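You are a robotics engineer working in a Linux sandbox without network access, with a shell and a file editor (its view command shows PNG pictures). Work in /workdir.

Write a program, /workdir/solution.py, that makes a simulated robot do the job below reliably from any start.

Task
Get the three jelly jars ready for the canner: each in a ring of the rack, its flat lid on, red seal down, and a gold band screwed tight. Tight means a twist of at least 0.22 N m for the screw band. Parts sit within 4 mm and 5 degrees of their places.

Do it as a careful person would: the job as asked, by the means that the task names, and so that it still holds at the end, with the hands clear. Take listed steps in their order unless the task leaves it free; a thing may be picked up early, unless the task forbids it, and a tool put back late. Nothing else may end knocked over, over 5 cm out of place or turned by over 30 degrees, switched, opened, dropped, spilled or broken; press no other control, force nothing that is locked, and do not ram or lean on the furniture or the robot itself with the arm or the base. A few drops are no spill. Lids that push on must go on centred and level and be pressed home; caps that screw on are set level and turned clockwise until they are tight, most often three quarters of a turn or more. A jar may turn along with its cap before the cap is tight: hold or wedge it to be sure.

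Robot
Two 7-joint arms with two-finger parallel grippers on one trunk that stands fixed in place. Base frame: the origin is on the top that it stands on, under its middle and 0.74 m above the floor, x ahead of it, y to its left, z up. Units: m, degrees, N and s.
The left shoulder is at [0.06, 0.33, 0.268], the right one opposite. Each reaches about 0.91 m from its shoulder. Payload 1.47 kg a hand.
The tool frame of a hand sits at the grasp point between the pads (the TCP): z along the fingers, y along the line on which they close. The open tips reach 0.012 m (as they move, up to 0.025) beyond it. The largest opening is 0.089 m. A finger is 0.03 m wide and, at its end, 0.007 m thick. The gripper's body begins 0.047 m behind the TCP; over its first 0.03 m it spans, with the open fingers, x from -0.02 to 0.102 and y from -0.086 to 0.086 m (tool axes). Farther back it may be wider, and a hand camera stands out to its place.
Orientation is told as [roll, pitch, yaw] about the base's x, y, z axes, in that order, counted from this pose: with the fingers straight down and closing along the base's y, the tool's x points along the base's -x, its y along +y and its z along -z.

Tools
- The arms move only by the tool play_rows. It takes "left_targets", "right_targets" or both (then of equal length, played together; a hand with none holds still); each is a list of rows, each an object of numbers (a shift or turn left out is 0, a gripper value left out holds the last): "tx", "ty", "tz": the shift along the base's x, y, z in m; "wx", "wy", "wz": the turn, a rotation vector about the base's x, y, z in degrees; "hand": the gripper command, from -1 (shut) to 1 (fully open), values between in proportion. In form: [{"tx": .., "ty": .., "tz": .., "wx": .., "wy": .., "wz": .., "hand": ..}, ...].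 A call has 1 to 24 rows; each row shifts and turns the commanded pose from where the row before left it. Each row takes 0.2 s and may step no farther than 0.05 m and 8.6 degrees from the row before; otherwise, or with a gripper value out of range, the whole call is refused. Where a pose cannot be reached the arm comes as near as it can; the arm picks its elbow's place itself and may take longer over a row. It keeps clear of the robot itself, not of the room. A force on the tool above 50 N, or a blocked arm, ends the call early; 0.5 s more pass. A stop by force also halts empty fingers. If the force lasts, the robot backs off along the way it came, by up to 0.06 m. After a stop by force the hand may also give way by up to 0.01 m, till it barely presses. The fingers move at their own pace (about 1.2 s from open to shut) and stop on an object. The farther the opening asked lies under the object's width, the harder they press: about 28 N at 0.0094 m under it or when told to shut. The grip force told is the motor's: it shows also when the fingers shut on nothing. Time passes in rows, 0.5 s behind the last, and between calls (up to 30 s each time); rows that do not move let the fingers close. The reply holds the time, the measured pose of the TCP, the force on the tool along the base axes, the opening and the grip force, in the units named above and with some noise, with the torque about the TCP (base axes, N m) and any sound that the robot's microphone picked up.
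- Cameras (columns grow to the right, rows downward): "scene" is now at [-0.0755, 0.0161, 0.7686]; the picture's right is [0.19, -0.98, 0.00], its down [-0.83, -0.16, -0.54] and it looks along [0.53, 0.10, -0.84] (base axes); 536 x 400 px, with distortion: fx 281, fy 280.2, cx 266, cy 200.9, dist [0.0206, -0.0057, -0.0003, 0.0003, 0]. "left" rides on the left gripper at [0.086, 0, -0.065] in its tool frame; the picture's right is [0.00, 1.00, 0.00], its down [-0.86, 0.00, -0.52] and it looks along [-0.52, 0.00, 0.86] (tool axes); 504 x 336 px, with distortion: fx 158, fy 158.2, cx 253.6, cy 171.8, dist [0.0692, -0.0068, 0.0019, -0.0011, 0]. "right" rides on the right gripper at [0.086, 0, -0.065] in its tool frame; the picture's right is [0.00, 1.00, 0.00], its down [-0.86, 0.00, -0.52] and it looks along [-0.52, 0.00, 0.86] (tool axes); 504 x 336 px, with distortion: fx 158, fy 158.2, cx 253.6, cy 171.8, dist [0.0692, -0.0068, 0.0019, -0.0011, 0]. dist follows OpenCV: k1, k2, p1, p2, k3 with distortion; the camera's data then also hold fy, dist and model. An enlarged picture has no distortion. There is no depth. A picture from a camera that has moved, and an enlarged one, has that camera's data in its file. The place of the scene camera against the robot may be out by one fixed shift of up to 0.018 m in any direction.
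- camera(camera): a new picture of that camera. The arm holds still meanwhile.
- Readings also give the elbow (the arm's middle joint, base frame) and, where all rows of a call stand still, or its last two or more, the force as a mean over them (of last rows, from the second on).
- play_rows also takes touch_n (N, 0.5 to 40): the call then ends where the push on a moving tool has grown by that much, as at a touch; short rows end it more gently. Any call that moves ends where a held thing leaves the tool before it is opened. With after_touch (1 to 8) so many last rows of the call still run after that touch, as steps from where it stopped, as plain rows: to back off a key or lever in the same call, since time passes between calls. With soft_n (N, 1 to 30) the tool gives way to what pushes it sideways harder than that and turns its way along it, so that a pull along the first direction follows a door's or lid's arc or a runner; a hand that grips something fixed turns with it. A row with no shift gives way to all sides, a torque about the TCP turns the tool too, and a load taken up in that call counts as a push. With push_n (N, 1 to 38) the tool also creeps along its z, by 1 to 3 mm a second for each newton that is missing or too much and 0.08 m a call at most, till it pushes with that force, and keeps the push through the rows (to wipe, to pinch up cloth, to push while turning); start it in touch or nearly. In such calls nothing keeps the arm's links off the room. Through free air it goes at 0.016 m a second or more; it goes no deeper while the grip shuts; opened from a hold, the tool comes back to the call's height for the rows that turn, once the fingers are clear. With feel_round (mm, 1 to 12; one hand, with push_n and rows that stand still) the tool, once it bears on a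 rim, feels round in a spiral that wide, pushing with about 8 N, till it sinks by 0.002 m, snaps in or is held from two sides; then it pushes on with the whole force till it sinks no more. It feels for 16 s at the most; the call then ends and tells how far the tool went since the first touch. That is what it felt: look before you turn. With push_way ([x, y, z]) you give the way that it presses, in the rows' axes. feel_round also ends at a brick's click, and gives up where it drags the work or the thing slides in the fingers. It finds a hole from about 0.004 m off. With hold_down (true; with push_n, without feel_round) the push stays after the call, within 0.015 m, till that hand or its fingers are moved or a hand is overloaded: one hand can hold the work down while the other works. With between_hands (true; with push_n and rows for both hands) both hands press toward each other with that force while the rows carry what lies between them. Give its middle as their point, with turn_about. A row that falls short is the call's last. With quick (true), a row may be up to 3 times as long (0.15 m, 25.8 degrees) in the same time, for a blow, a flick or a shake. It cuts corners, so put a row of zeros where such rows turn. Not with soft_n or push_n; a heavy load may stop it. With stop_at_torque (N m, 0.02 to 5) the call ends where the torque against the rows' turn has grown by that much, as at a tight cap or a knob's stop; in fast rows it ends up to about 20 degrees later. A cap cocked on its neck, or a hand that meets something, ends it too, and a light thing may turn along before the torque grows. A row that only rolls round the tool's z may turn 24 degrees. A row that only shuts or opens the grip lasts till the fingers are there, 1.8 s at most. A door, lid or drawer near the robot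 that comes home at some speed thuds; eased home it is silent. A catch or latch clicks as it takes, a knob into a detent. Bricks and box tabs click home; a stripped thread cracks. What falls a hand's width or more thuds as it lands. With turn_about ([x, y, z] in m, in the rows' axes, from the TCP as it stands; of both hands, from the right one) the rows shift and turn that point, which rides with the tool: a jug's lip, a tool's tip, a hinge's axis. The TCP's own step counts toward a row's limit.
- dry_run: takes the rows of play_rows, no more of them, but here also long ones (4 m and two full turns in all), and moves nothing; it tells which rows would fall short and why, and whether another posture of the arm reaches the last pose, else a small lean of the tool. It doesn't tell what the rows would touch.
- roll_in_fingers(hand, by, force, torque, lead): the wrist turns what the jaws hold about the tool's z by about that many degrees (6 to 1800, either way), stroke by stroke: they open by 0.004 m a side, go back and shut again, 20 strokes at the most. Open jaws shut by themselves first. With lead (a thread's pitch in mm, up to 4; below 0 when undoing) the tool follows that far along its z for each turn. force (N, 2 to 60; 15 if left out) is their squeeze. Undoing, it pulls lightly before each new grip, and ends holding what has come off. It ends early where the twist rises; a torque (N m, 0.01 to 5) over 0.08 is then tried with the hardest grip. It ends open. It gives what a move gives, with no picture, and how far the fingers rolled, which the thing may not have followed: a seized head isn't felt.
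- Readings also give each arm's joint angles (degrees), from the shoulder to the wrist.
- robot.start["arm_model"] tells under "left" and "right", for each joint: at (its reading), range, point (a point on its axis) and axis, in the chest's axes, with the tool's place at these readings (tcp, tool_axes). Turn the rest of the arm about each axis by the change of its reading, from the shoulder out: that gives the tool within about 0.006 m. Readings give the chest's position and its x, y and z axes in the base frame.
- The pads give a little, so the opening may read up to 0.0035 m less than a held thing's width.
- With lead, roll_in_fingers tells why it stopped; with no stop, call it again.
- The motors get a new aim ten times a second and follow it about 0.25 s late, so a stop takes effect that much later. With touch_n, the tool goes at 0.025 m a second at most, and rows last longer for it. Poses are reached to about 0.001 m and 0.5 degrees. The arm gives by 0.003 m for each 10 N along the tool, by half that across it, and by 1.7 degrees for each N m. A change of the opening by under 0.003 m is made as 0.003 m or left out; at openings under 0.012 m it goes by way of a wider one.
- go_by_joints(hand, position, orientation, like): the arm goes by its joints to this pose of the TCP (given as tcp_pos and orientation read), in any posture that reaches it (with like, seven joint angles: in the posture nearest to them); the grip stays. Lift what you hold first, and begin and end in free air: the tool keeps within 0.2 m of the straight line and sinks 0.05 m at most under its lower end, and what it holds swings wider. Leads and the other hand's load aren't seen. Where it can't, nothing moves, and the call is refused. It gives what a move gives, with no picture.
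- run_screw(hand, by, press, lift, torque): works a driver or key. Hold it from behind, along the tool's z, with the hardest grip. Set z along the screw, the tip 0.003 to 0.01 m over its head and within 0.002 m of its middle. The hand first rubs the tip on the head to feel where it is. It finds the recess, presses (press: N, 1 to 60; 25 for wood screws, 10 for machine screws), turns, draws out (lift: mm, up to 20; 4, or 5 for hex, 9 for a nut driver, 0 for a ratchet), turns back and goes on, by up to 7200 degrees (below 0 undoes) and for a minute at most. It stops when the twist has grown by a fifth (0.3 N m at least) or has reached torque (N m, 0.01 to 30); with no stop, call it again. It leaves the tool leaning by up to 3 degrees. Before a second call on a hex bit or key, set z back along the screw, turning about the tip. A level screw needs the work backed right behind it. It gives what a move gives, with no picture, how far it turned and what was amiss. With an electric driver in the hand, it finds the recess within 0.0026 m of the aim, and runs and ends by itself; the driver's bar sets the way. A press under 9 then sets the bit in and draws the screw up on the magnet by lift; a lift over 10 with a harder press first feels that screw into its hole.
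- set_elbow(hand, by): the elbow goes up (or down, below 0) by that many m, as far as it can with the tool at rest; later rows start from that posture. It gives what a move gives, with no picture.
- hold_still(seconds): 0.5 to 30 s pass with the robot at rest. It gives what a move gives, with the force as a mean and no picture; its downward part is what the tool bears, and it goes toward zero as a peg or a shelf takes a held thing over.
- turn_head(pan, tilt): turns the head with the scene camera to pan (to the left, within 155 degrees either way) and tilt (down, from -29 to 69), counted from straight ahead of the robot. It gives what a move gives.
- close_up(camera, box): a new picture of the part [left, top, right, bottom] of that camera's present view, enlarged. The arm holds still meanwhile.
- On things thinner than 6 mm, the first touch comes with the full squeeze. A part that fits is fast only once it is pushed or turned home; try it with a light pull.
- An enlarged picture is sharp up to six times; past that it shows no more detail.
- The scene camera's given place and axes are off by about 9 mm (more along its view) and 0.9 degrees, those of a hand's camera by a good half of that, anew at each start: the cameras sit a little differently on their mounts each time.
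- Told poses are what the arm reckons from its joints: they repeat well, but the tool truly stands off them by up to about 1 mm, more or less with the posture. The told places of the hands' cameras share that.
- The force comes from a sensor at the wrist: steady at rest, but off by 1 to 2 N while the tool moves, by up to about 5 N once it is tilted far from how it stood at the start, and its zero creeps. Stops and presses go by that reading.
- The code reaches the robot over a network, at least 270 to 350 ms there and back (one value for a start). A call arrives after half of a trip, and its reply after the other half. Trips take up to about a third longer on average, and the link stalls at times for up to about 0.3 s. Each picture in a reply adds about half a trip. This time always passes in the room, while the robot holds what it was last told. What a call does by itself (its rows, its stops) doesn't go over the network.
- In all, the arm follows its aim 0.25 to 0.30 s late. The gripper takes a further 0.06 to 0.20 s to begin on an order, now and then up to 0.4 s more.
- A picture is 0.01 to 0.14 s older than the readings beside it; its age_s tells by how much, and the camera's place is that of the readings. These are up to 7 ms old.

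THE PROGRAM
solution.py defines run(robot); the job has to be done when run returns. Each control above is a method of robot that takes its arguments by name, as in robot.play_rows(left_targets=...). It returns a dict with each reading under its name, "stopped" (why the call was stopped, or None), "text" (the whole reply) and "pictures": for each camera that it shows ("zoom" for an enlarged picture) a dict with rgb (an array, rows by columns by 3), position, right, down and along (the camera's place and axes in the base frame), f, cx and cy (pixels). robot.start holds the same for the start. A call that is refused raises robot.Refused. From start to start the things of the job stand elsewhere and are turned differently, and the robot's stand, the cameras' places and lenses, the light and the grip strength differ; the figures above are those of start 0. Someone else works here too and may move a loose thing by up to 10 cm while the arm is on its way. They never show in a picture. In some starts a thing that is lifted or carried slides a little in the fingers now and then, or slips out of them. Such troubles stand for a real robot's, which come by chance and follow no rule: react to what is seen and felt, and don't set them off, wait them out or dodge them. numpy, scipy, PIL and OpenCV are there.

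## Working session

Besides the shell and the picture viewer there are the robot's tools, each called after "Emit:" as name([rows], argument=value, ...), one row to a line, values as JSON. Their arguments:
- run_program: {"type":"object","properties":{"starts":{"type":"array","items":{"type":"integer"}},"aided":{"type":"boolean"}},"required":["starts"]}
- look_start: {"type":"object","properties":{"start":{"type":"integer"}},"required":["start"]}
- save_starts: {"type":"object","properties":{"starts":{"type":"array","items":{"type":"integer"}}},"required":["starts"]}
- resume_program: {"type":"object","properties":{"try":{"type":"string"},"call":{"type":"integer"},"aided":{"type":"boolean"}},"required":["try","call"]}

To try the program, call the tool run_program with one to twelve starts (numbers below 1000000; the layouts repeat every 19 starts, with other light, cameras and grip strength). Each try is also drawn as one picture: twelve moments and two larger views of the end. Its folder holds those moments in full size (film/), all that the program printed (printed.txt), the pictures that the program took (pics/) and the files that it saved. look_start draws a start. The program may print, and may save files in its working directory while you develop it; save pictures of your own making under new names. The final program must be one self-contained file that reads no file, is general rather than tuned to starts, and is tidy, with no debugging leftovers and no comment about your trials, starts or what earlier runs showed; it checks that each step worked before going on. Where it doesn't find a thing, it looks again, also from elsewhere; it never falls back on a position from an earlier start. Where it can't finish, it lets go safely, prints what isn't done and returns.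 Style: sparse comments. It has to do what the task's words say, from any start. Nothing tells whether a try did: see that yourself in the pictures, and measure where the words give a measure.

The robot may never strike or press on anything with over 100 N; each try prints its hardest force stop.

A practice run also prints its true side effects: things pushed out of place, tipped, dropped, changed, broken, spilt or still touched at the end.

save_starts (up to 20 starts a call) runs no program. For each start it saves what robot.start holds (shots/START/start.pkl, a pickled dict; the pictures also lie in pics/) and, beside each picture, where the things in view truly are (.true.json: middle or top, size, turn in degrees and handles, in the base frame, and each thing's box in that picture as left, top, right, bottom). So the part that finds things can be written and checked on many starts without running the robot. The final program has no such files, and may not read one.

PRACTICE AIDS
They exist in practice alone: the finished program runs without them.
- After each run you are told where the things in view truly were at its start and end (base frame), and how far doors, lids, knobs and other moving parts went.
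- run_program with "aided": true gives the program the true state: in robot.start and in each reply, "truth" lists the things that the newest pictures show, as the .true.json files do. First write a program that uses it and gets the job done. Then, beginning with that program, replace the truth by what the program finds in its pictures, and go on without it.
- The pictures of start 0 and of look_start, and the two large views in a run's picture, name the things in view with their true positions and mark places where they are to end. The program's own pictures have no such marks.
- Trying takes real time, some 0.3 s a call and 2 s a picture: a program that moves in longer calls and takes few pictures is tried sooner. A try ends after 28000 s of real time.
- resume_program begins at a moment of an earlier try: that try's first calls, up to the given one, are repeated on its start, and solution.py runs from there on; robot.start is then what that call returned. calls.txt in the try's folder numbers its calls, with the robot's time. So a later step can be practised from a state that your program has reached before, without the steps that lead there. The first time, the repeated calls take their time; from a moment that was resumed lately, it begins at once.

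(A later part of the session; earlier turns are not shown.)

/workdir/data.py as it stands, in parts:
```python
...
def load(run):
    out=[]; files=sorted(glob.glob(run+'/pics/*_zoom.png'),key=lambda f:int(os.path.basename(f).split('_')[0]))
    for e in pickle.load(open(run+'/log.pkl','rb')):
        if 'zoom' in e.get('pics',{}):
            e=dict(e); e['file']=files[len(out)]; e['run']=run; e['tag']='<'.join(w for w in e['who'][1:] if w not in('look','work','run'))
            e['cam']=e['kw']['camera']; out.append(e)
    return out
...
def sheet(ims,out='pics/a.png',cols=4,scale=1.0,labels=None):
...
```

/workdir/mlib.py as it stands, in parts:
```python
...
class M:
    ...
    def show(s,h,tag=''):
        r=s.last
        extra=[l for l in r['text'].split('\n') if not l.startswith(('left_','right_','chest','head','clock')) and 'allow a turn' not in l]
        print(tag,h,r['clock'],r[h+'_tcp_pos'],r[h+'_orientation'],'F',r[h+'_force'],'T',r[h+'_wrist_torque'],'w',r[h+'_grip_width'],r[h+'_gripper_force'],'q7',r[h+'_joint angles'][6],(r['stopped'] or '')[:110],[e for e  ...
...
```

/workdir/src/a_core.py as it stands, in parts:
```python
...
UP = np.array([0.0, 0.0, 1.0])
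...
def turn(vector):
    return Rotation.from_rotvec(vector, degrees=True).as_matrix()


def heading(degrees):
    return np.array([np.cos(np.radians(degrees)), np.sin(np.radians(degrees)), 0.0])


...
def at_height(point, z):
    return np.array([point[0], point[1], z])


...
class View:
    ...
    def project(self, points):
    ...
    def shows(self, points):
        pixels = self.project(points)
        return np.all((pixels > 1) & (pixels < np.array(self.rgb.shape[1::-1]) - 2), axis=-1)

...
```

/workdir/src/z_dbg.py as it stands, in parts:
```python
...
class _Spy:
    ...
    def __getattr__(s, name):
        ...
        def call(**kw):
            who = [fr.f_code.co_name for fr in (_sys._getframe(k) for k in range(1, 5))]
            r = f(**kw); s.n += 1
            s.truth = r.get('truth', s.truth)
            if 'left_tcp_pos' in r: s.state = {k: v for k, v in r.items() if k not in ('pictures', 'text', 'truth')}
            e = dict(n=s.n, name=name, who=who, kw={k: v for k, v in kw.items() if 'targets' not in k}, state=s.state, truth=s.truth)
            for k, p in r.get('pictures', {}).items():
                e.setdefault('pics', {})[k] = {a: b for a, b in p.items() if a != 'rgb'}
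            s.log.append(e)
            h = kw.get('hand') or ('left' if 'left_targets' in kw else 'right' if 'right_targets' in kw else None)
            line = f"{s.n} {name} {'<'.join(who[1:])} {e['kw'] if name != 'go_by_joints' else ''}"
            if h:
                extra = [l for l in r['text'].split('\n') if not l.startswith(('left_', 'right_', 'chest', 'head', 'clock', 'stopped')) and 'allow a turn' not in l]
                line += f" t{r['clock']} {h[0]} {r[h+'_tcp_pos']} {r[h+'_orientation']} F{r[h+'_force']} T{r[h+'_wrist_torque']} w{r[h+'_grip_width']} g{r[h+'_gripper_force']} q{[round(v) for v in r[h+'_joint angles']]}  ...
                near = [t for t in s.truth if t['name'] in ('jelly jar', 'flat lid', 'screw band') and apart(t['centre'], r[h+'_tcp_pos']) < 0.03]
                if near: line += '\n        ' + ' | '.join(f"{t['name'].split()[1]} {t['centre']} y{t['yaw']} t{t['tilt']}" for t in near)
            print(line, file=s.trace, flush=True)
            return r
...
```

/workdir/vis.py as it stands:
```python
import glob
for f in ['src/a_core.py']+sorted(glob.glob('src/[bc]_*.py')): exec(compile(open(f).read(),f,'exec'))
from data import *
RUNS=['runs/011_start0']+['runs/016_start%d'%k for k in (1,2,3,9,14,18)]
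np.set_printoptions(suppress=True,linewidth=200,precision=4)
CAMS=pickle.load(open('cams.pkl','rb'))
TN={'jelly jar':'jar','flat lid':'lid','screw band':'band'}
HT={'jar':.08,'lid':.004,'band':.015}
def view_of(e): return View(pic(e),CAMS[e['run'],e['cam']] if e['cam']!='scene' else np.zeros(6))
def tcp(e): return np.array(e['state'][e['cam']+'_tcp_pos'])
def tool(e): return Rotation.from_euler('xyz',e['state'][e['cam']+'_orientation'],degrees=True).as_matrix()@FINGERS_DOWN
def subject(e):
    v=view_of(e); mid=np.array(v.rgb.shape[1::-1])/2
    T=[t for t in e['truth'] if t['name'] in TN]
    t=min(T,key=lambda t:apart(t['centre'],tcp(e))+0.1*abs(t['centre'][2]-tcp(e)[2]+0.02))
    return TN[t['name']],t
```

View /workdir/pics/a.png

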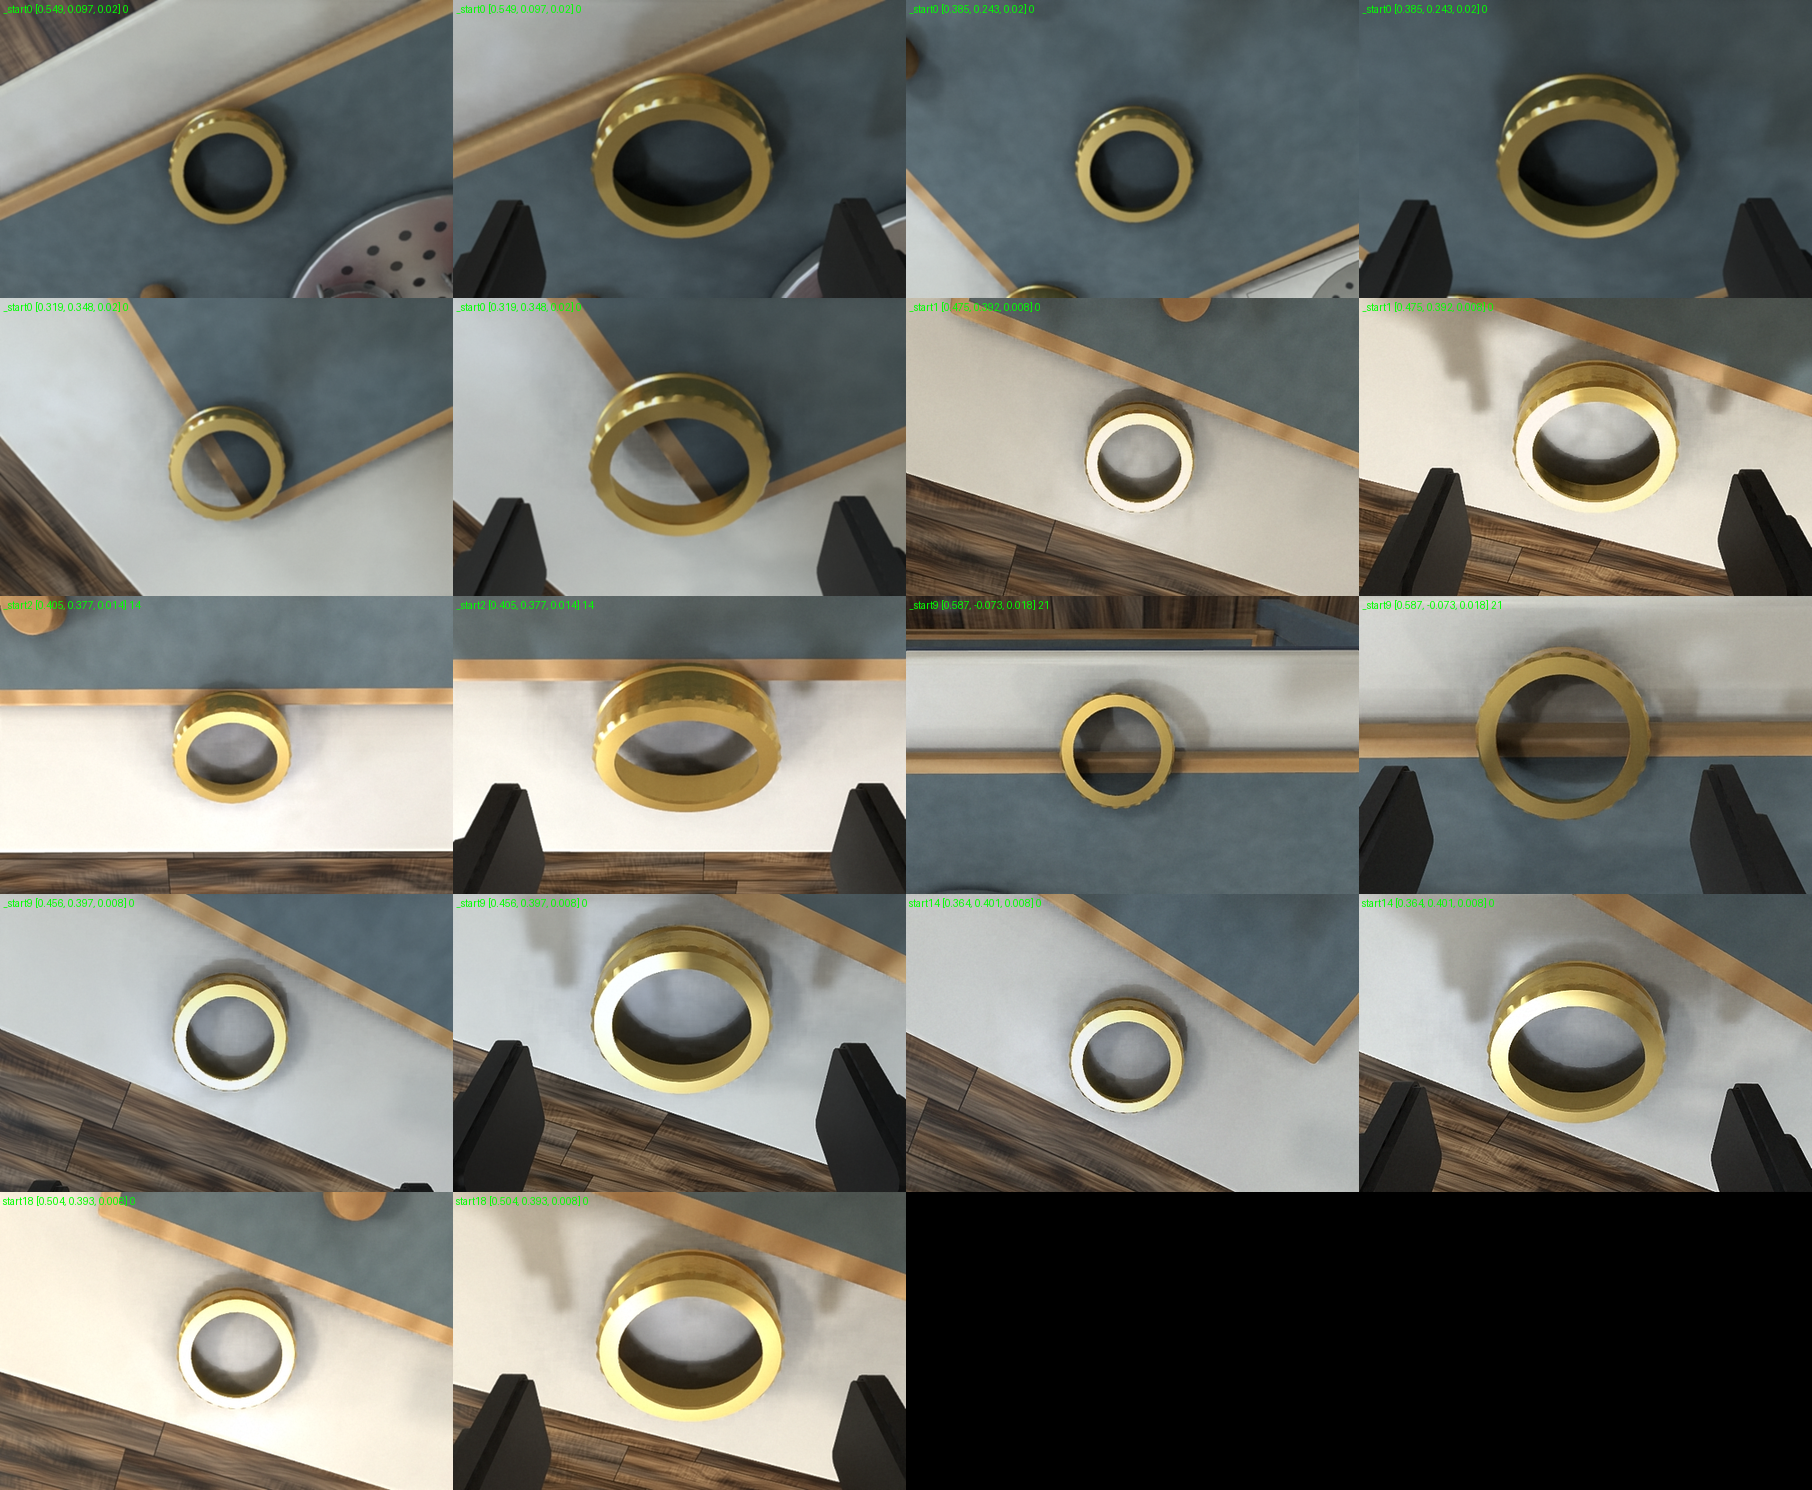

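```bash
cd /workdir && cat > src/b_parts.py <<'E'
ALL_ROUND, NEAR_SIDE, FAR_SIDE = 0, 1, -1


@dataclass(frozen=True)
class Kind:
    """A kind of part. Edges are its circles: radius, height over the foot and where they show."""
    name: str
    radius: float
    height: float
    edges: tuple
    hold: float
    approach: float
    squeeze: float
    release: float


JAR = Kind('jar', 0.029, 0.080, ((0.0228, 0.0716, FAR_SIDE),),
           hold=0.056, approach=0.080, squeeze=0.0, release=0.075)
LID = Kind('lid', 0.0264, 0.004, ((0.0264, 0.003, ALL_ROUND),),
           hold=0.021, approach=0.070, squeeze=0.050, release=0.068)
BAND = Kind('band', 0.0292, 0.015, ((0.0217, 0.015, ALL_ROUND), (0.0276, 0.015, FAR_SIDE), (0.0292, 0.0013, NEAR_SIDE)),
            hold=0.0235, approach=0.076, squeeze=0.0, release=0.072)
SPOKES = np.array([heading(angle) for angle in range(0, 360, 5)])


@dataclass
class Part:
    """A part's pose; match is the share of its outline that was found in the pictures."""
    kind: Kind
    foot: np.ndarray
    lean: np.ndarray = field(default_factory=lambda: np.zeros(3))
    match: float = 0.0

    def above(self, height):
        return self.foot + height * turn(self.lean)[:, 2]

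    def ring(self, radius, height):
        return self.above(height) + radius * SPOKES @ turn(self.lean).T

    def circles(self):
        return np.vstack([self.ring(radius, height) for radius, height, _ in self.kind.edges])

    def outline(self, view):
        """Which points of the circles a camera can see, their pixels and the normals there."""
        axes, points = turn(self.lean), self.circles()
        spokes = np.tile(SPOKES @ axes.T, (len(self.kind.edges), 1))
        sides = np.repeat([edge[2] for edge in self.kind.edges], len(SPOKES))
        seen = (sides * ((view.position - points) * spokes).sum(1) >= 0) & view.shows(points)
        pixels = view.project(points[seen])
        along = view.project(points[seen] + 1e-4 * np.cross(axes[:, 2], spokes[seen])) - pixels
        return seen, pixels, along[:, ::-1] * [1, -1] / norm(along, axis=1, keepdims=True)


def pick(image, pixels):
    pixels = pixels.astype(np.float32)
    return cv2.remap(image, pixels[..., 0], pixels[..., 1], cv2.INTER_LINEAR, borderMode=cv2.BORDER_REPLICATE)


def smoothed(view, point, blur):
    """The logarithm of a picture, blurred by a length at a point, and the pixels per metre there."""
    scale = view.focal[0] / ((point - view.position) @ view.axes[2])
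    return cv2.GaussianBlur(np.log(view.rgb + np.float32(30)), (0, 0), max(0.6, blur * scale)), scale


def search(view, guesses, shifts, count=3, blur=0.0006):
    """The shifted guesses whose outlines run best along the edges in a picture."""
    image, scale = smoothed(view, guesses[0].foot, blur)
    slope = (cv2.Sobel(image, -1, 1, 0) + 1j * cv2.Sobel(image, -1, 0, 1)) * blur * scale / 8
    doubled = (slope ** 2).sum(-1) / ((abs(slope) ** 2).sum(-1) + 0.04 ** 2)
    doubled = np.dstack([doubled.real, doubled.imag]).astype(np.float32)
    doubled[[0, -1]], doubled[:, [0, -1]] = 0, 0
    found = []
    for guess in guesses:
        seen, _, normals = guess.outline(view)
        if seen.sum() < 10:
            continue
        want = (normals @ [1, 1j]) ** 2
        score = (pick(doubled, view.project(guess.circles()[seen] + shifts[:, None])) @ [1, -1j] * want).real.mean(1)
        for _ in range(count):
            best = score.argmax()
            found.append(Part(guess.kind, guess.foot + shifts[best], guess.lean, score[best]))
            score[norm(shifts - shifts[best], axis=1) < 0.003] = -1
    return sorted(found, key=lambda part: -part.match)[:count + len(guesses) // 2]


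def refine(views, part, rise=0.0, tilt=0.0):
    """Fits a part's outline to the edges nearby; its height and tilt are taken as known to within rise and tilt."""
    images = [smoothed(view, part.foot, 0.0002) for view in views]
    spread = np.maximum([1, 1, rise, tilt, tilt], 1e-6)
    pivot = part.kind.edges[0][1]

    def moved(x):
        lean = part.lean + [x[3], x[4], 0]
        return Part(part.kind, part.above(pivot) + x[:3] - pivot * turn(lean)[:, 2], lean)

    x = np.zeros(5)
    for reach in (0.002, 0.0015, 0.001, 0.0007):
        steps, marks = np.linspace(-reach, reach, 41), []
        for view, (image, scale) in zip(views, images):
            seen, pixels, normals = moved(x).outline(view)
            if not seen.any():
                return Part(part.kind, part.foot, part.lean)
            profile = pick(image, pixels[:, None] + scale * steps[:, None] * normals[:, None])
            slope = norm(np.gradient(profile, steps, axis=1), axis=-1)
            best = (slope * np.exp(-(steps / reach) ** 2)).argmax(1)
            strength = np.minimum(slope[np.arange(len(best)), best] / 150, 1)
            marks.append((view, seen, pixels + scale * steps[best, None] * normals, normals / scale, strength))

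        def gaps(x):
            points = moved(x).circles()
            return np.concatenate([((view.project(points[seen]) - pixels) * normals).sum(1)
                                   for view, seen, pixels, normals, _ in marks])

        weights = np.concatenate([mark[4] for mark in marks])
        for _ in range(3):
            gap = gaps(x)
            slopes = np.array([(gaps(x + step) - gap) / step.sum() for step in np.diag([1e-5] * 3 + [0.02] * 2)]).T
            trust = weights / (1 + (4 * gap / reach) ** 2) / 0.001 ** 2
            x -= np.linalg.solve(slopes.T * trust @ slopes + np.diag(spread ** -2.0), slopes.T * trust @ gap + x / spread ** 2)
    fitted = moved(x)
    fitted.match = np.mean(weights * np.exp(-(gaps(x) / 0.0003) ** 2))
    return fitted
E
cat >> vis.py <<'E'
KN={'jar':JAR,'lid':LID,'band':BAND}
def draw(v,parts,cols=((0,255,0),(255,0,255),(0,255,255))):
    im=v.rgb.copy()
    for p,c in zip(parts,cols):
        s,px,n=p.outline(v)
        for q in px: cv2.circle(im,(int(round(q[0]*8)),int(round(q[1]*8))),8,c,-1,cv2.LINE_AA,3)
    return im
def grid(reach,step,e1=(1,0,0),e2=(0,1,0)):
    g=np.arange(-reach,reach+1e-9,step); a,b=np.meshgrid(g,g); m=np.hypot(a,b)<=reach*1.05
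    return a[m][:,None]*np.array(e1)+b[m][:,None]*np.array(e2)
E
cat > t.py <<'E'
from vis import *
import time
rng=np.random.default_rng(0)
res={}
for r in RUNS:
    D=load(r)
    F=[e for e in D if e['tag']=='fetch']
    for a,b in zip(F[::2],F[1::2]):
        k,t=subject(b); K=KN[k]; c=np.array(t['centre'])
        va,vb=view_of(a),view_of(b)
        g=c+np.r_[rng.uniform(-.01,.01,2),0]; t0=time.time()
        if k=='jar': G=[Part(K,at_height(g,z)) for z in (0.012,0)]
        if k=='lid': G=[Part(K,at_height(g,z)) for z in (0.028,0.012)]
        if k=='band': G=[Part(K,at_height(g,z)) for z in (0.012,0)]+[Part(K,at_height(g,0.008),17*heading(h)) for h in (0,90,180,270)]
        S=search(va,G,grid(0.02,0.0012))
        R=[refine([va],s,0.003,3) for s in S]
        p=max(R,key=lambda p:p.match)
        S2=search(vb,[p],grid(0.004,0.001),count=1)
        p2=max([refine([va,vb],s,0.01,20 if k=='band' else 0) for s in [p]+S2],key=lambda p:p.match)
        f=lambda p:f"{((p.above(K.height/2)-c)*1000).round(1)} t{norm(p.lean):.0f} m{p.match:.2f}"
        print(r[-7:],k,a['cam'][0],t['tilt'],f's{S[0].match:.2f}',f(p),'|',f(p2),f'{time.time()-t0:.1f}s')
        res.setdefault(k,[]).append(p2.above(K.height/2)-c)
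for k in res: print(k,np.mean(res[k],0)*1000,np.std(res[k],0)*1000)
E
python3 t.py
```

```text
_start0 jar r 0 s0.83 [ 0.8 -0.3 -0.6] t0 m0.92 | [ 0.6 -0.3 -0.5] t0 m0.90 0.1s
_start0 jar r 0 s0.87 [ 0.6 -0.2 -0.7] t0 m0.96 | [ 0.9 -0.1 -0.2] t0 m0.87 0.1s
_start0 jar r 0 s0.88 [ 0.4 -0.4 -1.1] t0 m0.95 | [ 0.2 -0.5 -1.2] t0 m0.93 0.1s
_start0 lid l 0 s0.98 [ 0.7 -0.6  1.3] t0 m0.96 | [ 0.6 -0.3  0.4] t0 m0.94 0.1s
_start0 lid l 0 s0.97 [ 0.8 -0.5  1.4] t0 m0.96 | [ 0.8 -0.2  0.7] t0 m0.93 0.1s
_start0 lid l 0 s0.98 [ 1.  -0.3  0.6] t1 m0.96 | [ 0.8 -0.2  0.2] t1 m0.93 0.1s
_start0 band l 0 s0.91 [ 1.  -0.4 -0.6] t1 m0.92 | [ 1.1 -0.4 -0.3] t0 m0.91 0.2s
_start0 band l 0 s0.96 [ 1.1 -0.1 -0.5] t1 m0.92 | [ 1.  -0.2 -0.2] t0 m0.91 0.2s
_start0 band l 0 s0.83 [ 1.3 -0.   0.5] t1 m0.85 | [ 1.1  0.1 -0.3] t0 m0.84 0.2s
_start1 jar r 0 s0.90 [ 0.7 -0.1 -0.5] t0 m0.91 | [ 0.6  0.  -0.4] t0 m0.90 0.1s
_start1 jar r 0 s0.91 [ 0.3  0.5 -0.5] t0 m0.88 | [ 0.2  0.3 -0.6] t0 m0.90 0.1s
_start1 jar r 0 s0.95 [ 0.6  0.2 -0.3] t0 m0.92 | [ 0.6  0.3 -0.3] t0 m0.89 0.1s
_start1 lid l 0 s0.99 [ 0.1  0.7 -0.1] t0 m0.97 | [ 0.   0.7 -0.1] t0 m0.93 0.1s
_start1 lid l 0 s0.98 [0.  0.7 0.1] t0 m0.97 | [0.1 0.8 0.1] t0 m0.91 0.1s
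_start1 lid l 0 s0.98 [ 0.2  0.4 -0.1] t0 m0.96 | [ 0.1  0.5 -0. ] t0 m0.88 0.1s
_start1 band l 0 s0.95 [ 0.5  0.7 -0.8] t0 m0.91 | [ 0.6  0.8 -0.4] t0 m0.83 0.2s
_start1 band l 0 s0.96 [ 0.1  0.4 -0.9] t0 m0.94 | [ 0.2  0.4 -0.6] t0 m0.90 0.2s
_start1 band l 0 s0.90 [-0.1  1.  -1.5] t1 m0.90 | [-0.1  0.7 -0.6] t0 m0.85 0.2s
_start2 jar r 0 s0.89 [-1.8 -0.6 -1.3] t0 m0.89 | [-1.8 -0.6 -1.2] t0 m0.92 0.1s
_start2 jar r 0 s0.91 [-1.8 -0.8 -1.1] t0 m0.90 | [-1.8 -0.8 -1. ] t0 m0.90 0.1s
_start2 jar r 0 s0.95 [-1.5 -0.2 -1.2] t0 m0.91 | [-1.3 -0.3 -0.7] t0 m0.88 0.1s
_start2 lid l 0 s0.99 [-0.1 -0.6  0.5] t0 m0.92 | [-0.2 -0.5  0.3] t0 m0.92 0.1s
_start2 lid l 0 s0.98 [-0.1 -1.   0.8] t0 m0.93 | [-0.1 -0.8  0.6] t0 m0.91 0.1s
_start2 lid l 0 s0.98 [ 0.3 -0.5  0.3] t0 m0.93 | [ 0.2 -0.5  0.4] t0 m0.86 0.1s
_start2 band l 0 s0.94 [ 0.  -0.7 -0.5] t0 m0.95 | [ 0.1 -0.8 -0.2] t0 m0.92 0.2s
_start2 band l 0 s0.95 [-0.1 -0.6 -0.4] t0 m0.96 | [-0.1 -0.5 -0.6] t0 m0.94 0.2s
_start2 band l 14 s0.85 [-0.3 -0.9  1.5] t15 m0.91 | [-0.1 -0.4  0.2] t14 m0.88 0.2s
_start3 jar r 0 s0.83 [ 0.3 -0.5 -1. ] t0 m0.89 | [-0.1 -0.7 -1.4] t0 m0.93 0.1s
_start3 jar r 0 s0.87 [ 0.1 -0.5 -1.2] t0 m0.91 | [ 0.  -0.5 -1.1] t0 m0.93 0.1s
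_start3 jar r 0 s0.95 [ 0.3  0.1 -1. ] t0 m0.91 | [ 0.1 -0.2 -1.2] t0 m0.93 0.1s
_start9 jar r 0 s0.88 [-0.5 -0.7 -0.8] t0 m0.94 | [-0.4 -0.7 -0.4] t0 m0.93 0.1s
_start9 jar r 0 s0.97 [-0.9 -0.8 -0.6] t0 m0.93 | [-1.1 -0.9 -1. ] t0 m0.90 0.1s
_start9 jar r 0 s0.95 [-0.7 -0.8 -0.5] t0 m0.95 | [-0.9 -0.9 -0.7] t0 m0.95 0.1s
_start9 lid l 0 s0.99 [-0.6 -0.8  0.4] t0 m0.96 | [-0.7 -0.7  0.2] t0 m0.94 0.1s
_start9 lid l 0 s0.98 [-0.4 -0.8  0.4] t0 m0.95 | [-0.5 -0.7  0. ] t0 m0.95 0.1s
_start9 lid l 0 s0.99 [-0.6 -0.7  0.1] t0 m0.96 | [-0.6 -0.6  0.1] t0 m0.93 0.1s
_start9 band r 21 s0.91 [-0.1 -0.3 -1.2] t18 m0.86 | [-0.2 -0.3 -0.7] t21 m0.82 0.2s
_start9 band l 0 s0.94 [-0.7 -0.7 -0.4] t0 m0.94 | [-0.8 -0.7 -0.6] t1 m0.90 0.3s
_start9 band l 0 s0.91 [-0.3 -0.5 -0.3] t0 m0.93 | [-0.4 -0.6 -0.3] t0 m0.88 0.2s
start14 jar r 0 s0.89 [-1.   0.1 -1.3] t0 m0.87 | [-1.2 -0.  -1.3] t0 m0.90 0.1s
start14 jar r 0 s0.92 [-0.8 -0.2 -1.1] t0 m0.91 | [-0.9 -0.2 -1.1] t0 m0.90 0.1s
start14 jar r 0 s0.92 [-1.3 -0.5 -1.1] t0 m0.88 | [-1.6 -0.8 -1.6] t0 m0.91 0.1s
start14 lid l 0 s0.99 [-0.4  0.4  0.4] t0 m0.96 | [-0.5  0.5  0.2] t0 m0.91 0.1s
start14 lid l 0 s0.98 [-0.8  0.4  0.2] t0 m0.97 | [-0.7  0.5  0. ] t0 m0.93 0.1s
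start14 lid l 0 s0.98 [-0.8  0.4  0.1] t0 m0.96 | [-0.9  0.5 -0.3] t0 m0.92 0.1s
start14 band l 0 s0.87 [-0.3  0.6 -0.3] t0 m0.91 | [-0.5  0.6 -0.5] t0 m0.88 0.2s
start14 band l 0 s0.86 [-0.4  0.4 -0.3] t0 m0.86 | [-0.3  0.4  0.2] t0 m0.78 0.2s
start14 band l 0 s0.94 [-0.8  0.2 -0.4] t0 m0.93 | [-0.9  0.2 -0.5] t0 m0.89 0.2s
start18 jar r 0 s0.82 [ 0.3 -0.2 -1. ] t0 m0.90 | [-0.  -0.5 -1.3] t0 m0.91 0.1s
start18 jar r 0 s0.89 [ 0.6  0.  -0.9] t0 m0.92 | [ 0.6  0.  -0.5] t0 m0.87 0.1s
start18 jar r 0 s0.93 [ 0.6 -0.5 -0.9] t0 m0.92 | [ 0.6 -0.5 -0.7] t0 m0.92 0.1s
start18 lid l 0 s0.98 [0.9 0.4 0.3] t0 m0.94 | [1.1 0.1 0.3] t0 m0.78 0.1s
start18 lid l 0 s0.99 [ 0.3 -0.2  0.8] t0 m0.96 | [ 0.3  0.  -0.2] t0 m0.87 0.1s
start18 lid l 0 s0.99 [ 0.5 -0.3  0.2] t0 m0.95 | [ 0.3 -0.4 -0.7] t0 m0.85 0.1s
start18 band l 0 s0.91 [ 0.4 -0.1 -0.8] t0 m0.94 | [ 0.4 -0.4 -0.5] t0 m0.83 0.2s
start18 band l 0 s0.85 [ 1.2  0.1 -1. ] t0 m0.85 | [ 1.2 -0.2 -1. ] t0 m0.82 0.3s
start18 band l 0 s0.86 [ 0.2 -0.2 -1.1] t0 m0.93 | [ 0.3 -0.2 -1.1] t1 m0.89 0.2s
jar [-0.3123 -0.3652 -0.8732] [0.8596 0.3599 0.3988]
lid [-0.003  -0.0602  0.1283] [0.5636 0.5234 0.3091]
band [ 0.139  -0.0862 -0.4399] [0.6298 0.4773 0.3236]
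```

```bash
cd /workdir && sed -i 's/(0.0228, 0.0716, FAR_SIDE)/(0.0228, 0.0708, FAR_SIDE)/' src/b_parts.py && cat > t.py <<'E'
from vis import *
import time
rng=np.random.default_rng(0)
res={};ims=[];lab=[]
for r in RUNS:
    D=load(r)
    for e in D:
        if not e['tag'].startswith('in_hand'): continue
        k,t=subject(e); K=KN[k]; c=np.array(t['centre'])
        v=view_of(e); A=tool(e)
        off=CAMS[r,e['cam'],'c']-[0.4003,0.025,0.02]
        g=tcp(e)-K.hold*UP
        G=[Part(K,g,a*A[:,1]) for a in ((0,) if k!='band' else (0,-10,10,-20,20))]
        S=search(v,G,grid(0.008,0.0008,A[:,0],A[:,2]))
        p=max([refine([v],s,0.01,0 if k=='jar' else 10) for s in S],key=lambda p:p.match)
        d=A.T@(p.above(K.height/2)-c-off)
        f=lambda p:f"{(d*1000).round(1)} t{norm(p.lean):.0f} m{p.match:.2f}"
        if norm(d)>0.0015 or p.match<0.5 or abs(norm(p.lean)-t['tilt'])>2:
            print(r[-7:],e['n'],e['tag'][8:],k,t['tilt'],f's{S[0].match:.2f}',f(p),(A.T@(p.foot-g)*1000).round(1))
            ims.append(draw(v,[p])); lab.append(f"{r[-7:]} {e['n']} {f(p)}")
        res.setdefault(k,[]).append(np.r_[d*1000,p.match,norm(p.lean)-t['tilt']])
for k in res: print(k,len(res[k]),np.median(res[k],0),np.std(res[k],0))
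if ims: sheet(ims[:20],cols=4,scale=0.9,labels=lab)
E
python3 t.py
```

```text
_start0 43 deliver jar 0 s0.72 [ 1.5 -0.  -1.2] t0 m0.83 [ 2.3  0.4 -0.9]
_start0 88 fetch jar 0 s0.79 [ 1.   0.4 -1.1] t0 m0.87 [ 1.1  0.5 -1.2]
_start0 94 deliver jar 0 s0.78 [ 1.1  0.2 -1.5] t0 m0.85 [ 2.  -0.3 -1.4]
_start0 115 fetch lid 0 s0.94 [-1.1  0.4  1.1] t2 m0.88 [-1.2 -0.2 -0.6]
_start0 119 deliver lid 0 s0.94 [-3.5  0.4  1.7] t1 m0.84 [-3.8  0.2  0.2]
_start0 138 fetch lid 0 s0.93 [-4.1 -0.4  1.5] t3 m0.86 [-4.2 -0.3  0.7]
_start0 141 deliver lid 0 s0.67 [-1.1 -0.4  1.8] t3 m0.74 [-0.9 -0.2  0.8]
_start0 143 deliver lid 0 s0.70 [-6.2  0.6  6.5] t5 m0.73 [-6.4  0.3  5.7]
_start0 162 fetch lid 0 s0.90 [-6.4  0.3  3.5] t2 m0.90 [-5.6 -0.   2.1]
_start0 166 deliver lid 0 s0.95 [-7.6 -0.   5.1] t0 m0.89 [-6.9  0.3  3.6]
_start0 169 deliver lid 0 s0.90 [-7.5 -0.   4.8] t0 m0.87 [-6.9  0.4  2.9]
_start0 194 deliver lid 0 s0.68 [5.1 0.6 2.4] t3 m0.72 [5.2 0.5 0.4]
_start0 290 deliver lid 1 s0.69 [ 8.6  0.7 -1.2] t2 m0.71 [ 7.7  0.  -2.5]
_start1 40 deliver jar 0 s0.74 [ 0.9 -0.1 -1.5] t0 m0.85 [ 1.3  0.5 -0.7]
_start1 116 fetch lid 0 s0.98 [-1.4  0.3  1.2] t2 m0.88 [-1.5 -0.4  2.1]
_start1 118 deliver lid 0 s0.96 [-4.2  0.2  2.9] t1 m0.83 [-4.5  0.1  3.2]
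_start1 142 fetch lid 0 s0.98 [-1.3 -0.5  1. ] t1 m0.85 [-2.  -0.4  1.3]
_start1 144 deliver lid 0 s0.68 [-1.2  0.2  2.3] t3 m0.81 [-1.6 -0.4  2.1]
_start1 146 deliver lid 0 s0.73 [-0.6 -0.3  1.6] t1 m0.78 [-1.4 -0.3  1.5]
_start1 167 fetch lid 0 s0.87 [-7.4  0.7  5. ] t1 m0.87 [-7.9  0.3  4.9]
_start1 169 deliver lid 1 s0.92 [-5.  -0.6  3.2] t0 m0.89 [-6.2 -0.5  3.3]
_start1 171 deliver lid 0 s0.93 [-5.6 -1.1  5.1] t1 m0.85 [-6.8 -0.5  4. ]
_start1 197 deliver lid 0 s0.63 [ 2.4  0.5 -4.9] t2 m0.62 [ 1.5 -0.4 -6.2]
_start1 295 deliver lid 0 s0.70 [-9.1  0.7  8.9] t0 m0.65 [-9.8  0.1  6.4]
_start2 39 deliver jar 0 s0.70 [ 1.2  0.7 -1.7] t0 m0.82 [ 0.5 -0.1 -1.6]
_start2 59 fetch jar 0 s0.64 [ 1.8  0.8 -1.4] t0 m0.85 [ 0.3  0.1 -1. ]
_start2 84 fetch jar 0 s0.75 [ 1.   0.6 -1.4] t0 m0.85 [ 0.5  0.4 -1.2]
_start2 113 fetch lid 0 s0.94 [-4.2  0.   1.5] t3 m0.87 [-3.6  0.2  1.3]
_start2 115 deliver lid 0 s0.97 [-3.6 -0.6  2.3] t2 m0.84 [-3.5  0.4  1.5]
_start2 117 deliver lid 0 s0.97 [-6.8 -1.5  4.7] t1 m0.89 [-5.8 -0.3  4.3]
_start2 141 deliver lid 0 s0.61 [-0.6  0.4  1.5] t2 m0.77 [-1.1  0.6  2.1]
_start2 165 fetch lid 0 s0.76 [-5.7 -1.2  3.4] t2 m0.78 [-6.   0.1  3.4]
_start2 168 deliver lid 2 s0.89 [-7.5  0.4  4.2] t2 m0.86 [-8.7 -0.1  5.5]
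_start2 170 deliver lid 1 s0.83 [-7.2  0.2  4.5] t0 m0.83 [-8.6  0.4  5.8]
_start2 292 deliver lid 0 s0.78 [  3.2  -1.4 -12.5] t0 m0.94 [ 2.6 -1.  -9.2]
_start3 59 fetch jar 0 s0.62 [-1.7 -0.1  0. ] t0 m0.84 [-0.9  0.1  0.3]
_start9 64 deliver jar 1 s0.81 [-1.4  0.3 -0.6] t0 m0.87 [-2.   0.1  0. ]
_start9 113 fetch lid 0 s0.96 [-1.  -0.3  1.1] t1 m0.88 [-1.   0.4  1.2]
_start9 116 deliver lid 0 s0.90 [-3.5 -0.   2.8] t2 m0.79 [-4.   0.5  2.6]
_start9 119 deliver lid 0 s0.88 [-6.  -1.1  5.8] t2 m0.90 [-6.5 -0.4  5.6]
_start9 143 deliver lid 0 s0.68 [ 0.  -0.2  1.4] t2 m0.80 [-1.   0.7  1. ]
_start9 166 fetch lid 0 s0.81 [-0.7 -0.2  1.5] t1 m0.85 [-0.7  0.4  1.9]
_start9 168 deliver lid 1 s0.94 [-6.4 -0.4  5.2] t1 m0.87 [-5.6 -0.   5.1]
_start9 171 deliver lid 1 s0.94 [-5.8 -1.1  5. ] t2 m0.86 [-5.  -0.2  4.8]
start14 37 deliver jar 0 s0.66 [-3.   0.4  0.5] t0 m0.85 [-2.6 -0.9  1. ]
start14 40 deliver jar 0 s0.67 [-1.3  0.4 -0.7] t0 m0.86 [-0.7 -1.   0.1]
start14 63 deliver jar 0 s0.68 [-2.1  0.2  0. ] t0 m0.91 [-2.4 -0.8  0.2]
start14 85 fetch jar 0 s0.56 [-2.3  0.2  0.1] t0 m0.85 [-2.1 -0.6 -0.2]
start14 115 deliver lid 1 s0.92 [-4.8 -0.4  2.5] t2 m0.80 [-5.1  0.6  2.9]
start14 117 deliver lid 0 s0.93 [-6.7 -1.   6.4] t1 m0.86 [-7.8 -0.2  5.9]
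start14 143 deliver lid 0 s0.66 [-1.3  0.1  1.3] t1 m0.75 [-2.7  0.6  1.5]
start14 164 fetch lid 0 s0.85 [-2.6  0.9  3.1] t3 m0.80 [-3.1  0.5  3.4]
start14 167 deliver lid 1 s0.92 [-8.5  0.4  5.2] t1 m0.81 [-8.5 -0.5  5.6]
start14 169 deliver lid 0 s0.87 [-1.  -0.   1.2] t1 m0.79 [-1.1 -0.7  1.3]
start14 242 deliver lid 0 s0.66 [ 6.8  1.1 -2.7] t2 m0.68 [ 5.7  0.8 -4.5]
start14 290 deliver lid 0 s0.69 [-8.  -0.6  6.6] t1 m0.66 [-8.1  0.4  4.2]
start18 61 deliver jar 0 s0.72 [ 0.1  0.5 -1.4] t0 m0.90 [ 1.1  0.3 -0.8]
start18 63 deliver jar 0 s0.78 [-1.4  0.3 -0.5] t0 m0.87 [-0.3  0.3 -0.2]
start18 86 deliver jar 0 s0.92 [-1.5 -0.6 -0.6] t0 m0.94 [-1.4  0.1 -0.4]
start18 142 deliver lid 0 s0.69 [0.2 1.  1.1] t1 m0.81 [0.7 0.3 0.2]
start18 163 fetch lid 0 s0.86 [-6.3  1.6  4.7] t1 m0.84 [-7.   0.3  4.8]
start18 165 deliver lid 0 s0.85 [-8.   0.6  5.1] t1 m0.86 [-7.   0.3  6.4]
start18 168 deliver lid 0 s0.83 [-8.3  0.6  5.6] t0 m0.81 [-7.4  0.3  7.1]
start18 195 deliver lid 0 s0.68 [ 5.8  0.3 -1. ] t2 m0.72 [ 5.9 -0.3 -2.1]
start18 243 deliver lid 0 s0.71 [ 3.2  1.  -9.9] t0 m0.88 [  3.5  -0.  -10.6]
jar 61 [ 0.1141  0.2288 -0.7817  0.8714  0.    ] [0.9844 0.3915 0.4417 0.0328 0.2162]
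lid 63 [-1.2587  0.0691  1.4894  0.8442  1.1083] [3.936  0.6368 3.3755 0.0697 0.9565]
band 45 [ 0.151  -0.0546  0.367   0.8431  0.3651] [0.4374 0.377  0.3183 0.0499 0.2749]
```

```bash
cd /workdir && cat > t2.py <<'E'
from vis import *
ims=[];lab=[]
for r,ns in (('runs/011_start0',(115,119,138,141,162,166)),('runs/016_start9',(116,166,168)),('runs/016_start18',(163,165,142))):
    for e in load(r):
        if e['n'] in ns:
            v=view_of(e); k,t=subject(e); off=CAMS[r,e['cam'],'c']-[0.4003,0.025,0.02]
            p=Part(LID,np.array(t['centre'])+off-0.002*UP)
            s,px,n=p.outline(v); im=v.rgb.copy()
            for q in px[::3]: cv2.circle(im,(int(round(q[0]*8)),int(round(q[1]*8))),8,(0,255,0),-1,cv2.LINE_AA,3)
            ims.append(im); lab.append(f"{r[-7:]} {e['n']}")
sheet(ims,cols=3,scale=1.25,labels=lab)
E
python3 t2.py
```

```text
(no output)
```

View /workdir/pics/a.png

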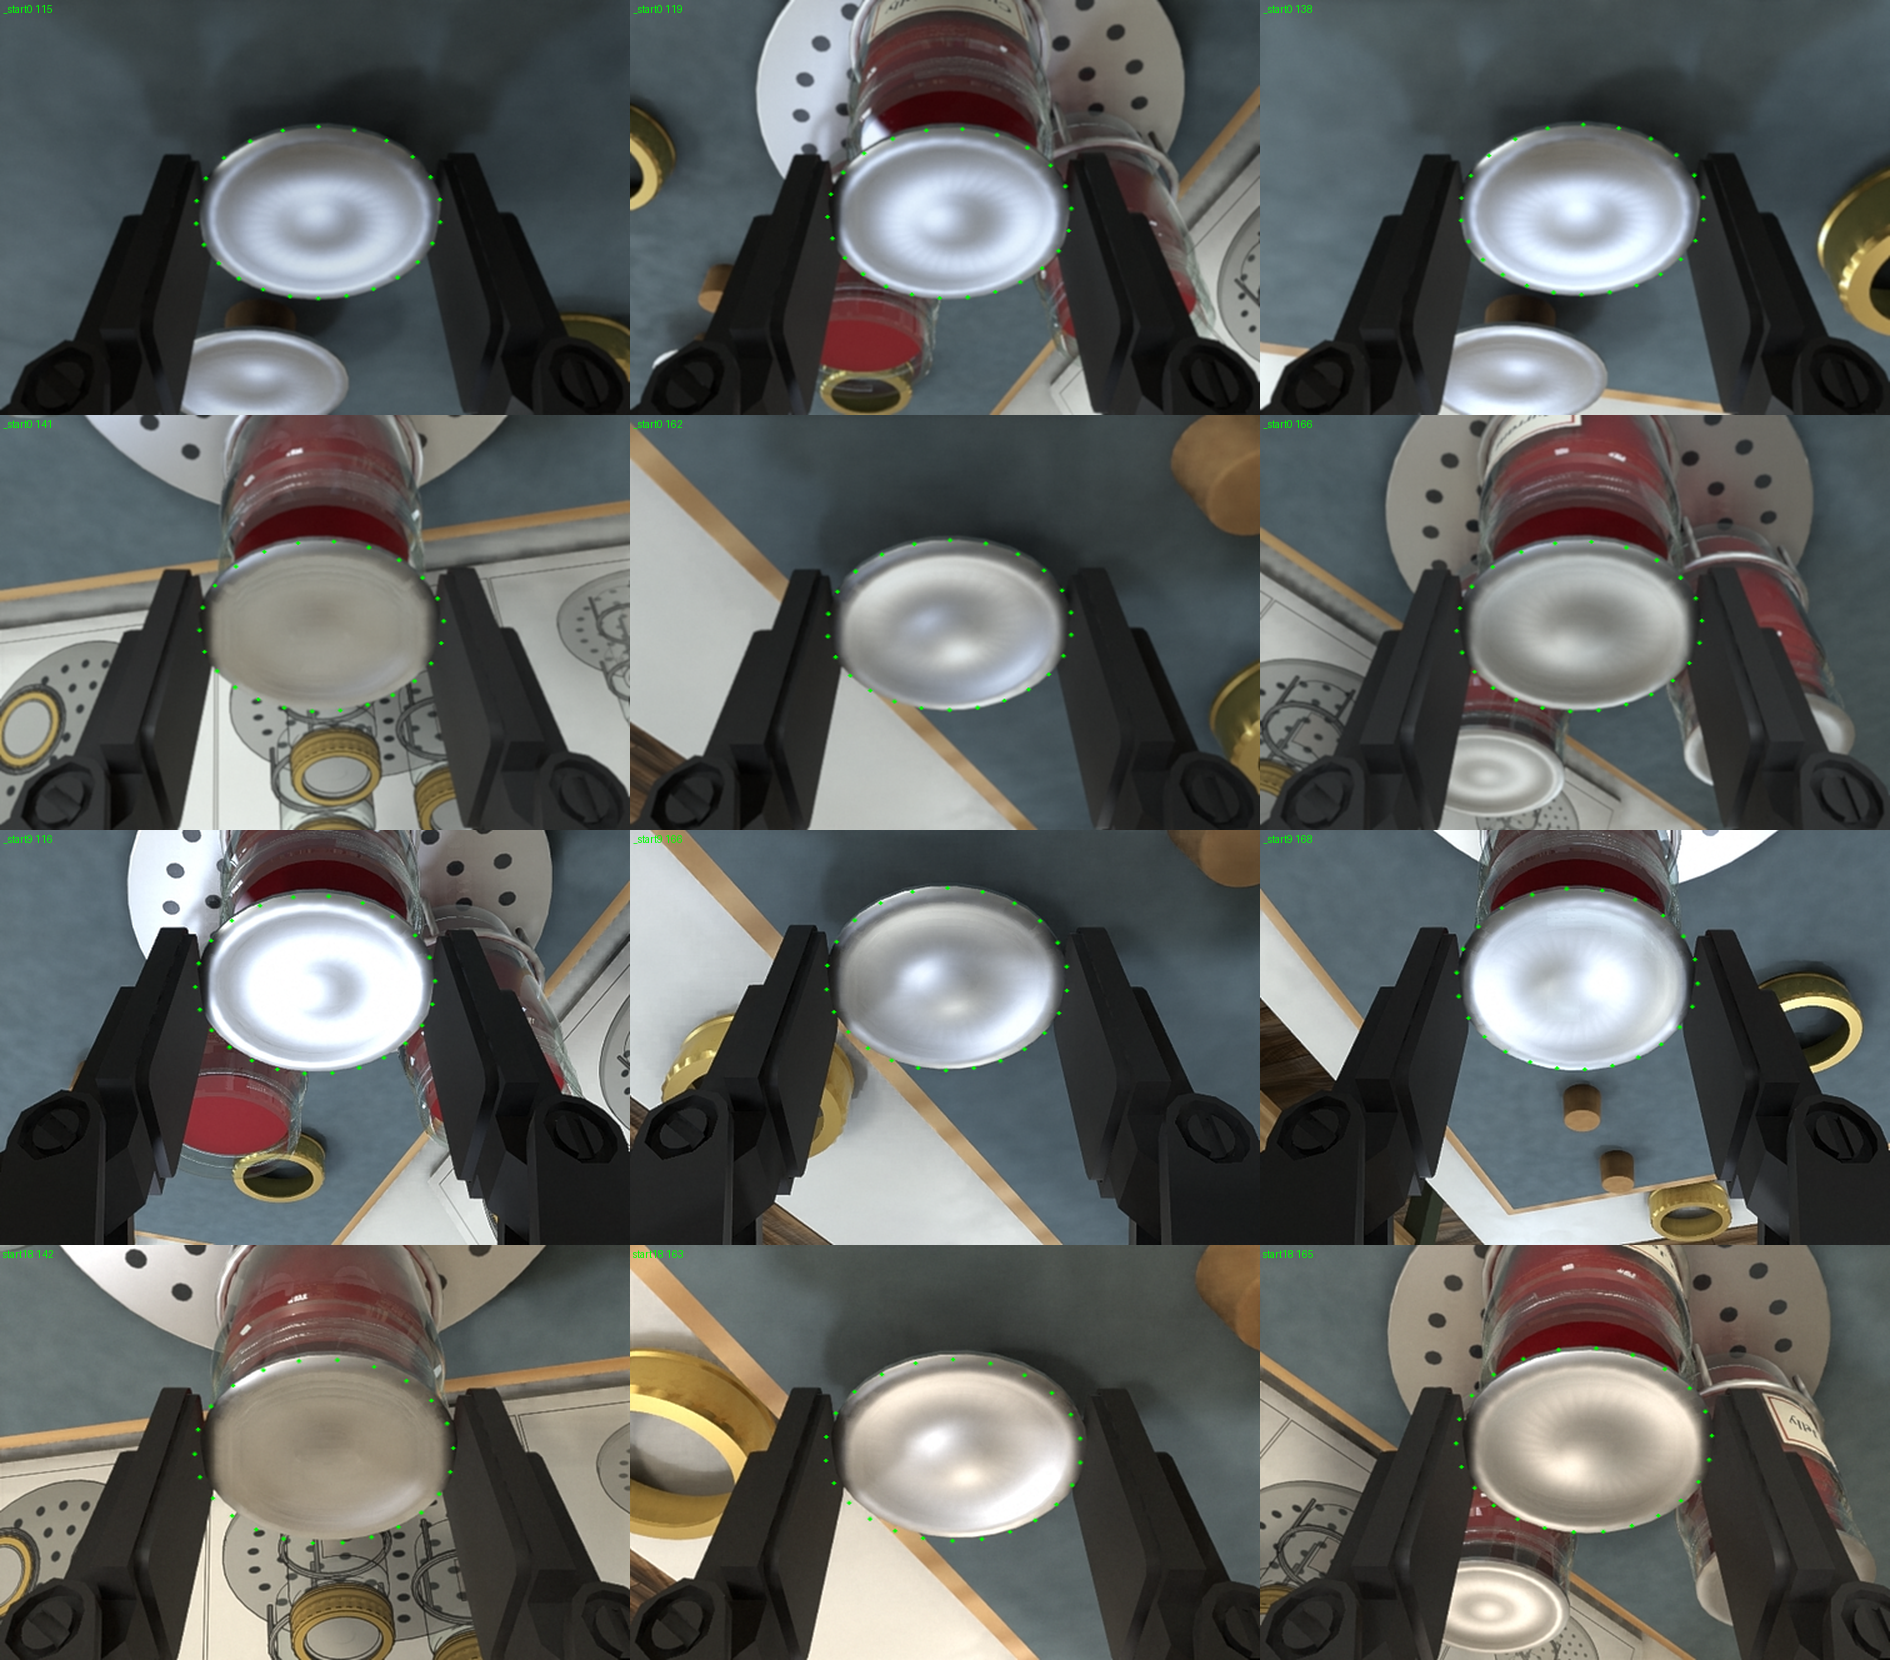

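```bash
cd /workdir && cat > t.py <<'E'
from vis import *
import sys
for lim in (0.8,0.7,0.6):
  res={}
  for r in RUNS:
    D=load(r)
    for e in D:
        if not e['tag'].startswith('in_hand'): continue
        k,t=subject(e); K=KN[k]; c=np.array(t['centre'])
        if k!='lid' or abs(e['state'][e['cam']+'_grip_width']-0.0528)>0.002: continue
        v=view_of(e); A=tool(e); P=tcp(e)
        sh=v.shows; v.shows=lambda p:sh(p)&(abs((p-P)@A[:,1])<lim*K.radius)
        off=CAMS[r,e['cam'],'c']-[0.4003,0.025,0.02]
        g=tcp(e)-K.hold*UP
        S=search(v,[Part(K,g)],grid(0.006,0.0008,A[:,0],A[:,2]))
        for nm,(rise,tilt) in dict(free=(0.01,10),level=(0.01,0.3),t1=(0.002,1)).items():
            p=max([refine([v],s,rise,tilt) for s in S],key=lambda p:p.match)
            d=A.T@(p.above(K.height/2)-c-off)
            res.setdefault(nm,[]).append(np.r_[d*1000,p.match,norm(p.lean)-t['tilt']])
        res.setdefault('assume',[]).append(np.r_[A.T@(g+0.002*UP-c-off)*1000,0,t['tilt']])
  for k in res: print(lim,k,len(res[k]),np.median(res[k],0),np.std(res[k],0),np.abs(res[k]).max(0))
E
python3 t.py
```

```text
0.8 free 54 [-0.1884  0.0109  0.5359  0.9031  0.7265] [2.2198 0.5584 1.693  0.0487 0.8447] [8.2841 1.3796 6.988  0.9744 3.5138]
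0.8 level 54 [ 0.2602 -0.0146 -0.0813  0.8918  0.0084] [2.2734 0.5205 1.6556 0.0594 0.432 ] [7.7924 1.4348 5.3201 0.9716 1.9736]
0.8 t1 54 [-0.0097 -0.0184  0.202   0.8717  0.1405] [2.2369 0.5515 1.628  0.0615 0.4687] [6.962  1.4439 4.5775 0.9698 1.7424]
0.8 assume 54 [ 0.2648 -0.2166 -0.0506  0.      0.    ] [0.7111 0.6199 0.7999 0.     0.4335] [1.8427 1.2919 1.9014 0.     2.    ]
0.7 free 54 [-0.2699  0.0355  0.5201  0.9054  0.8135] [1.7918 0.5629 1.6342 0.0477 0.8447] [7.4008 1.474  5.6057 0.9806 3.4729]
0.7 level 54 [ 0.5642 -0.0872 -0.1994  0.9059  0.006 ] [1.8897 0.5467 1.391  0.0548 0.4324] [7.8673 1.5927 5.449  0.9786 1.9773]
0.7 t1 54 [ 0.1364 -0.0774  0.1058  0.8883  0.134 ] [2.1246 0.5582 1.6795 0.0627 0.4803] [7.0032 1.6392 4.6192 0.9717 1.795 ]
0.7 assume 54 [ 0.2648 -0.2166 -0.0506  0.      0.    ] [0.7111 0.6199 0.7999 0.     0.4335] [1.8427 1.2919 1.9014 0.     2.    ]
0.6 free 54 [0.0566 0.0823 0.2965 0.9245 0.6678] [2.0766 0.6663 1.6241 0.0525 0.8941] [6.8971 1.9415 4.6492 0.9904 3.3174]
0.6 level 54 [ 0.4436 -0.0066 -0.1685  0.918   0.0036] [2.082  0.5545 1.6156 0.0549 0.4324] [5.8344 1.78   5.0155 0.985  1.9807]
0.6 t1 54 [-0.1023 -0.0102  0.3581  0.9121  0.1247] [2.132  0.5404 1.8029 0.0571 0.4681] [5.7022 1.7997 4.425  0.9706 1.8051]
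0.6 assume 54 [ 0.2648 -0.2166 -0.0506  0.      0.    ] [0.7111 0.6199 0.7999 0.     0.4335] [1.8427 1.2919 1.9014 0.     2.    ]
```

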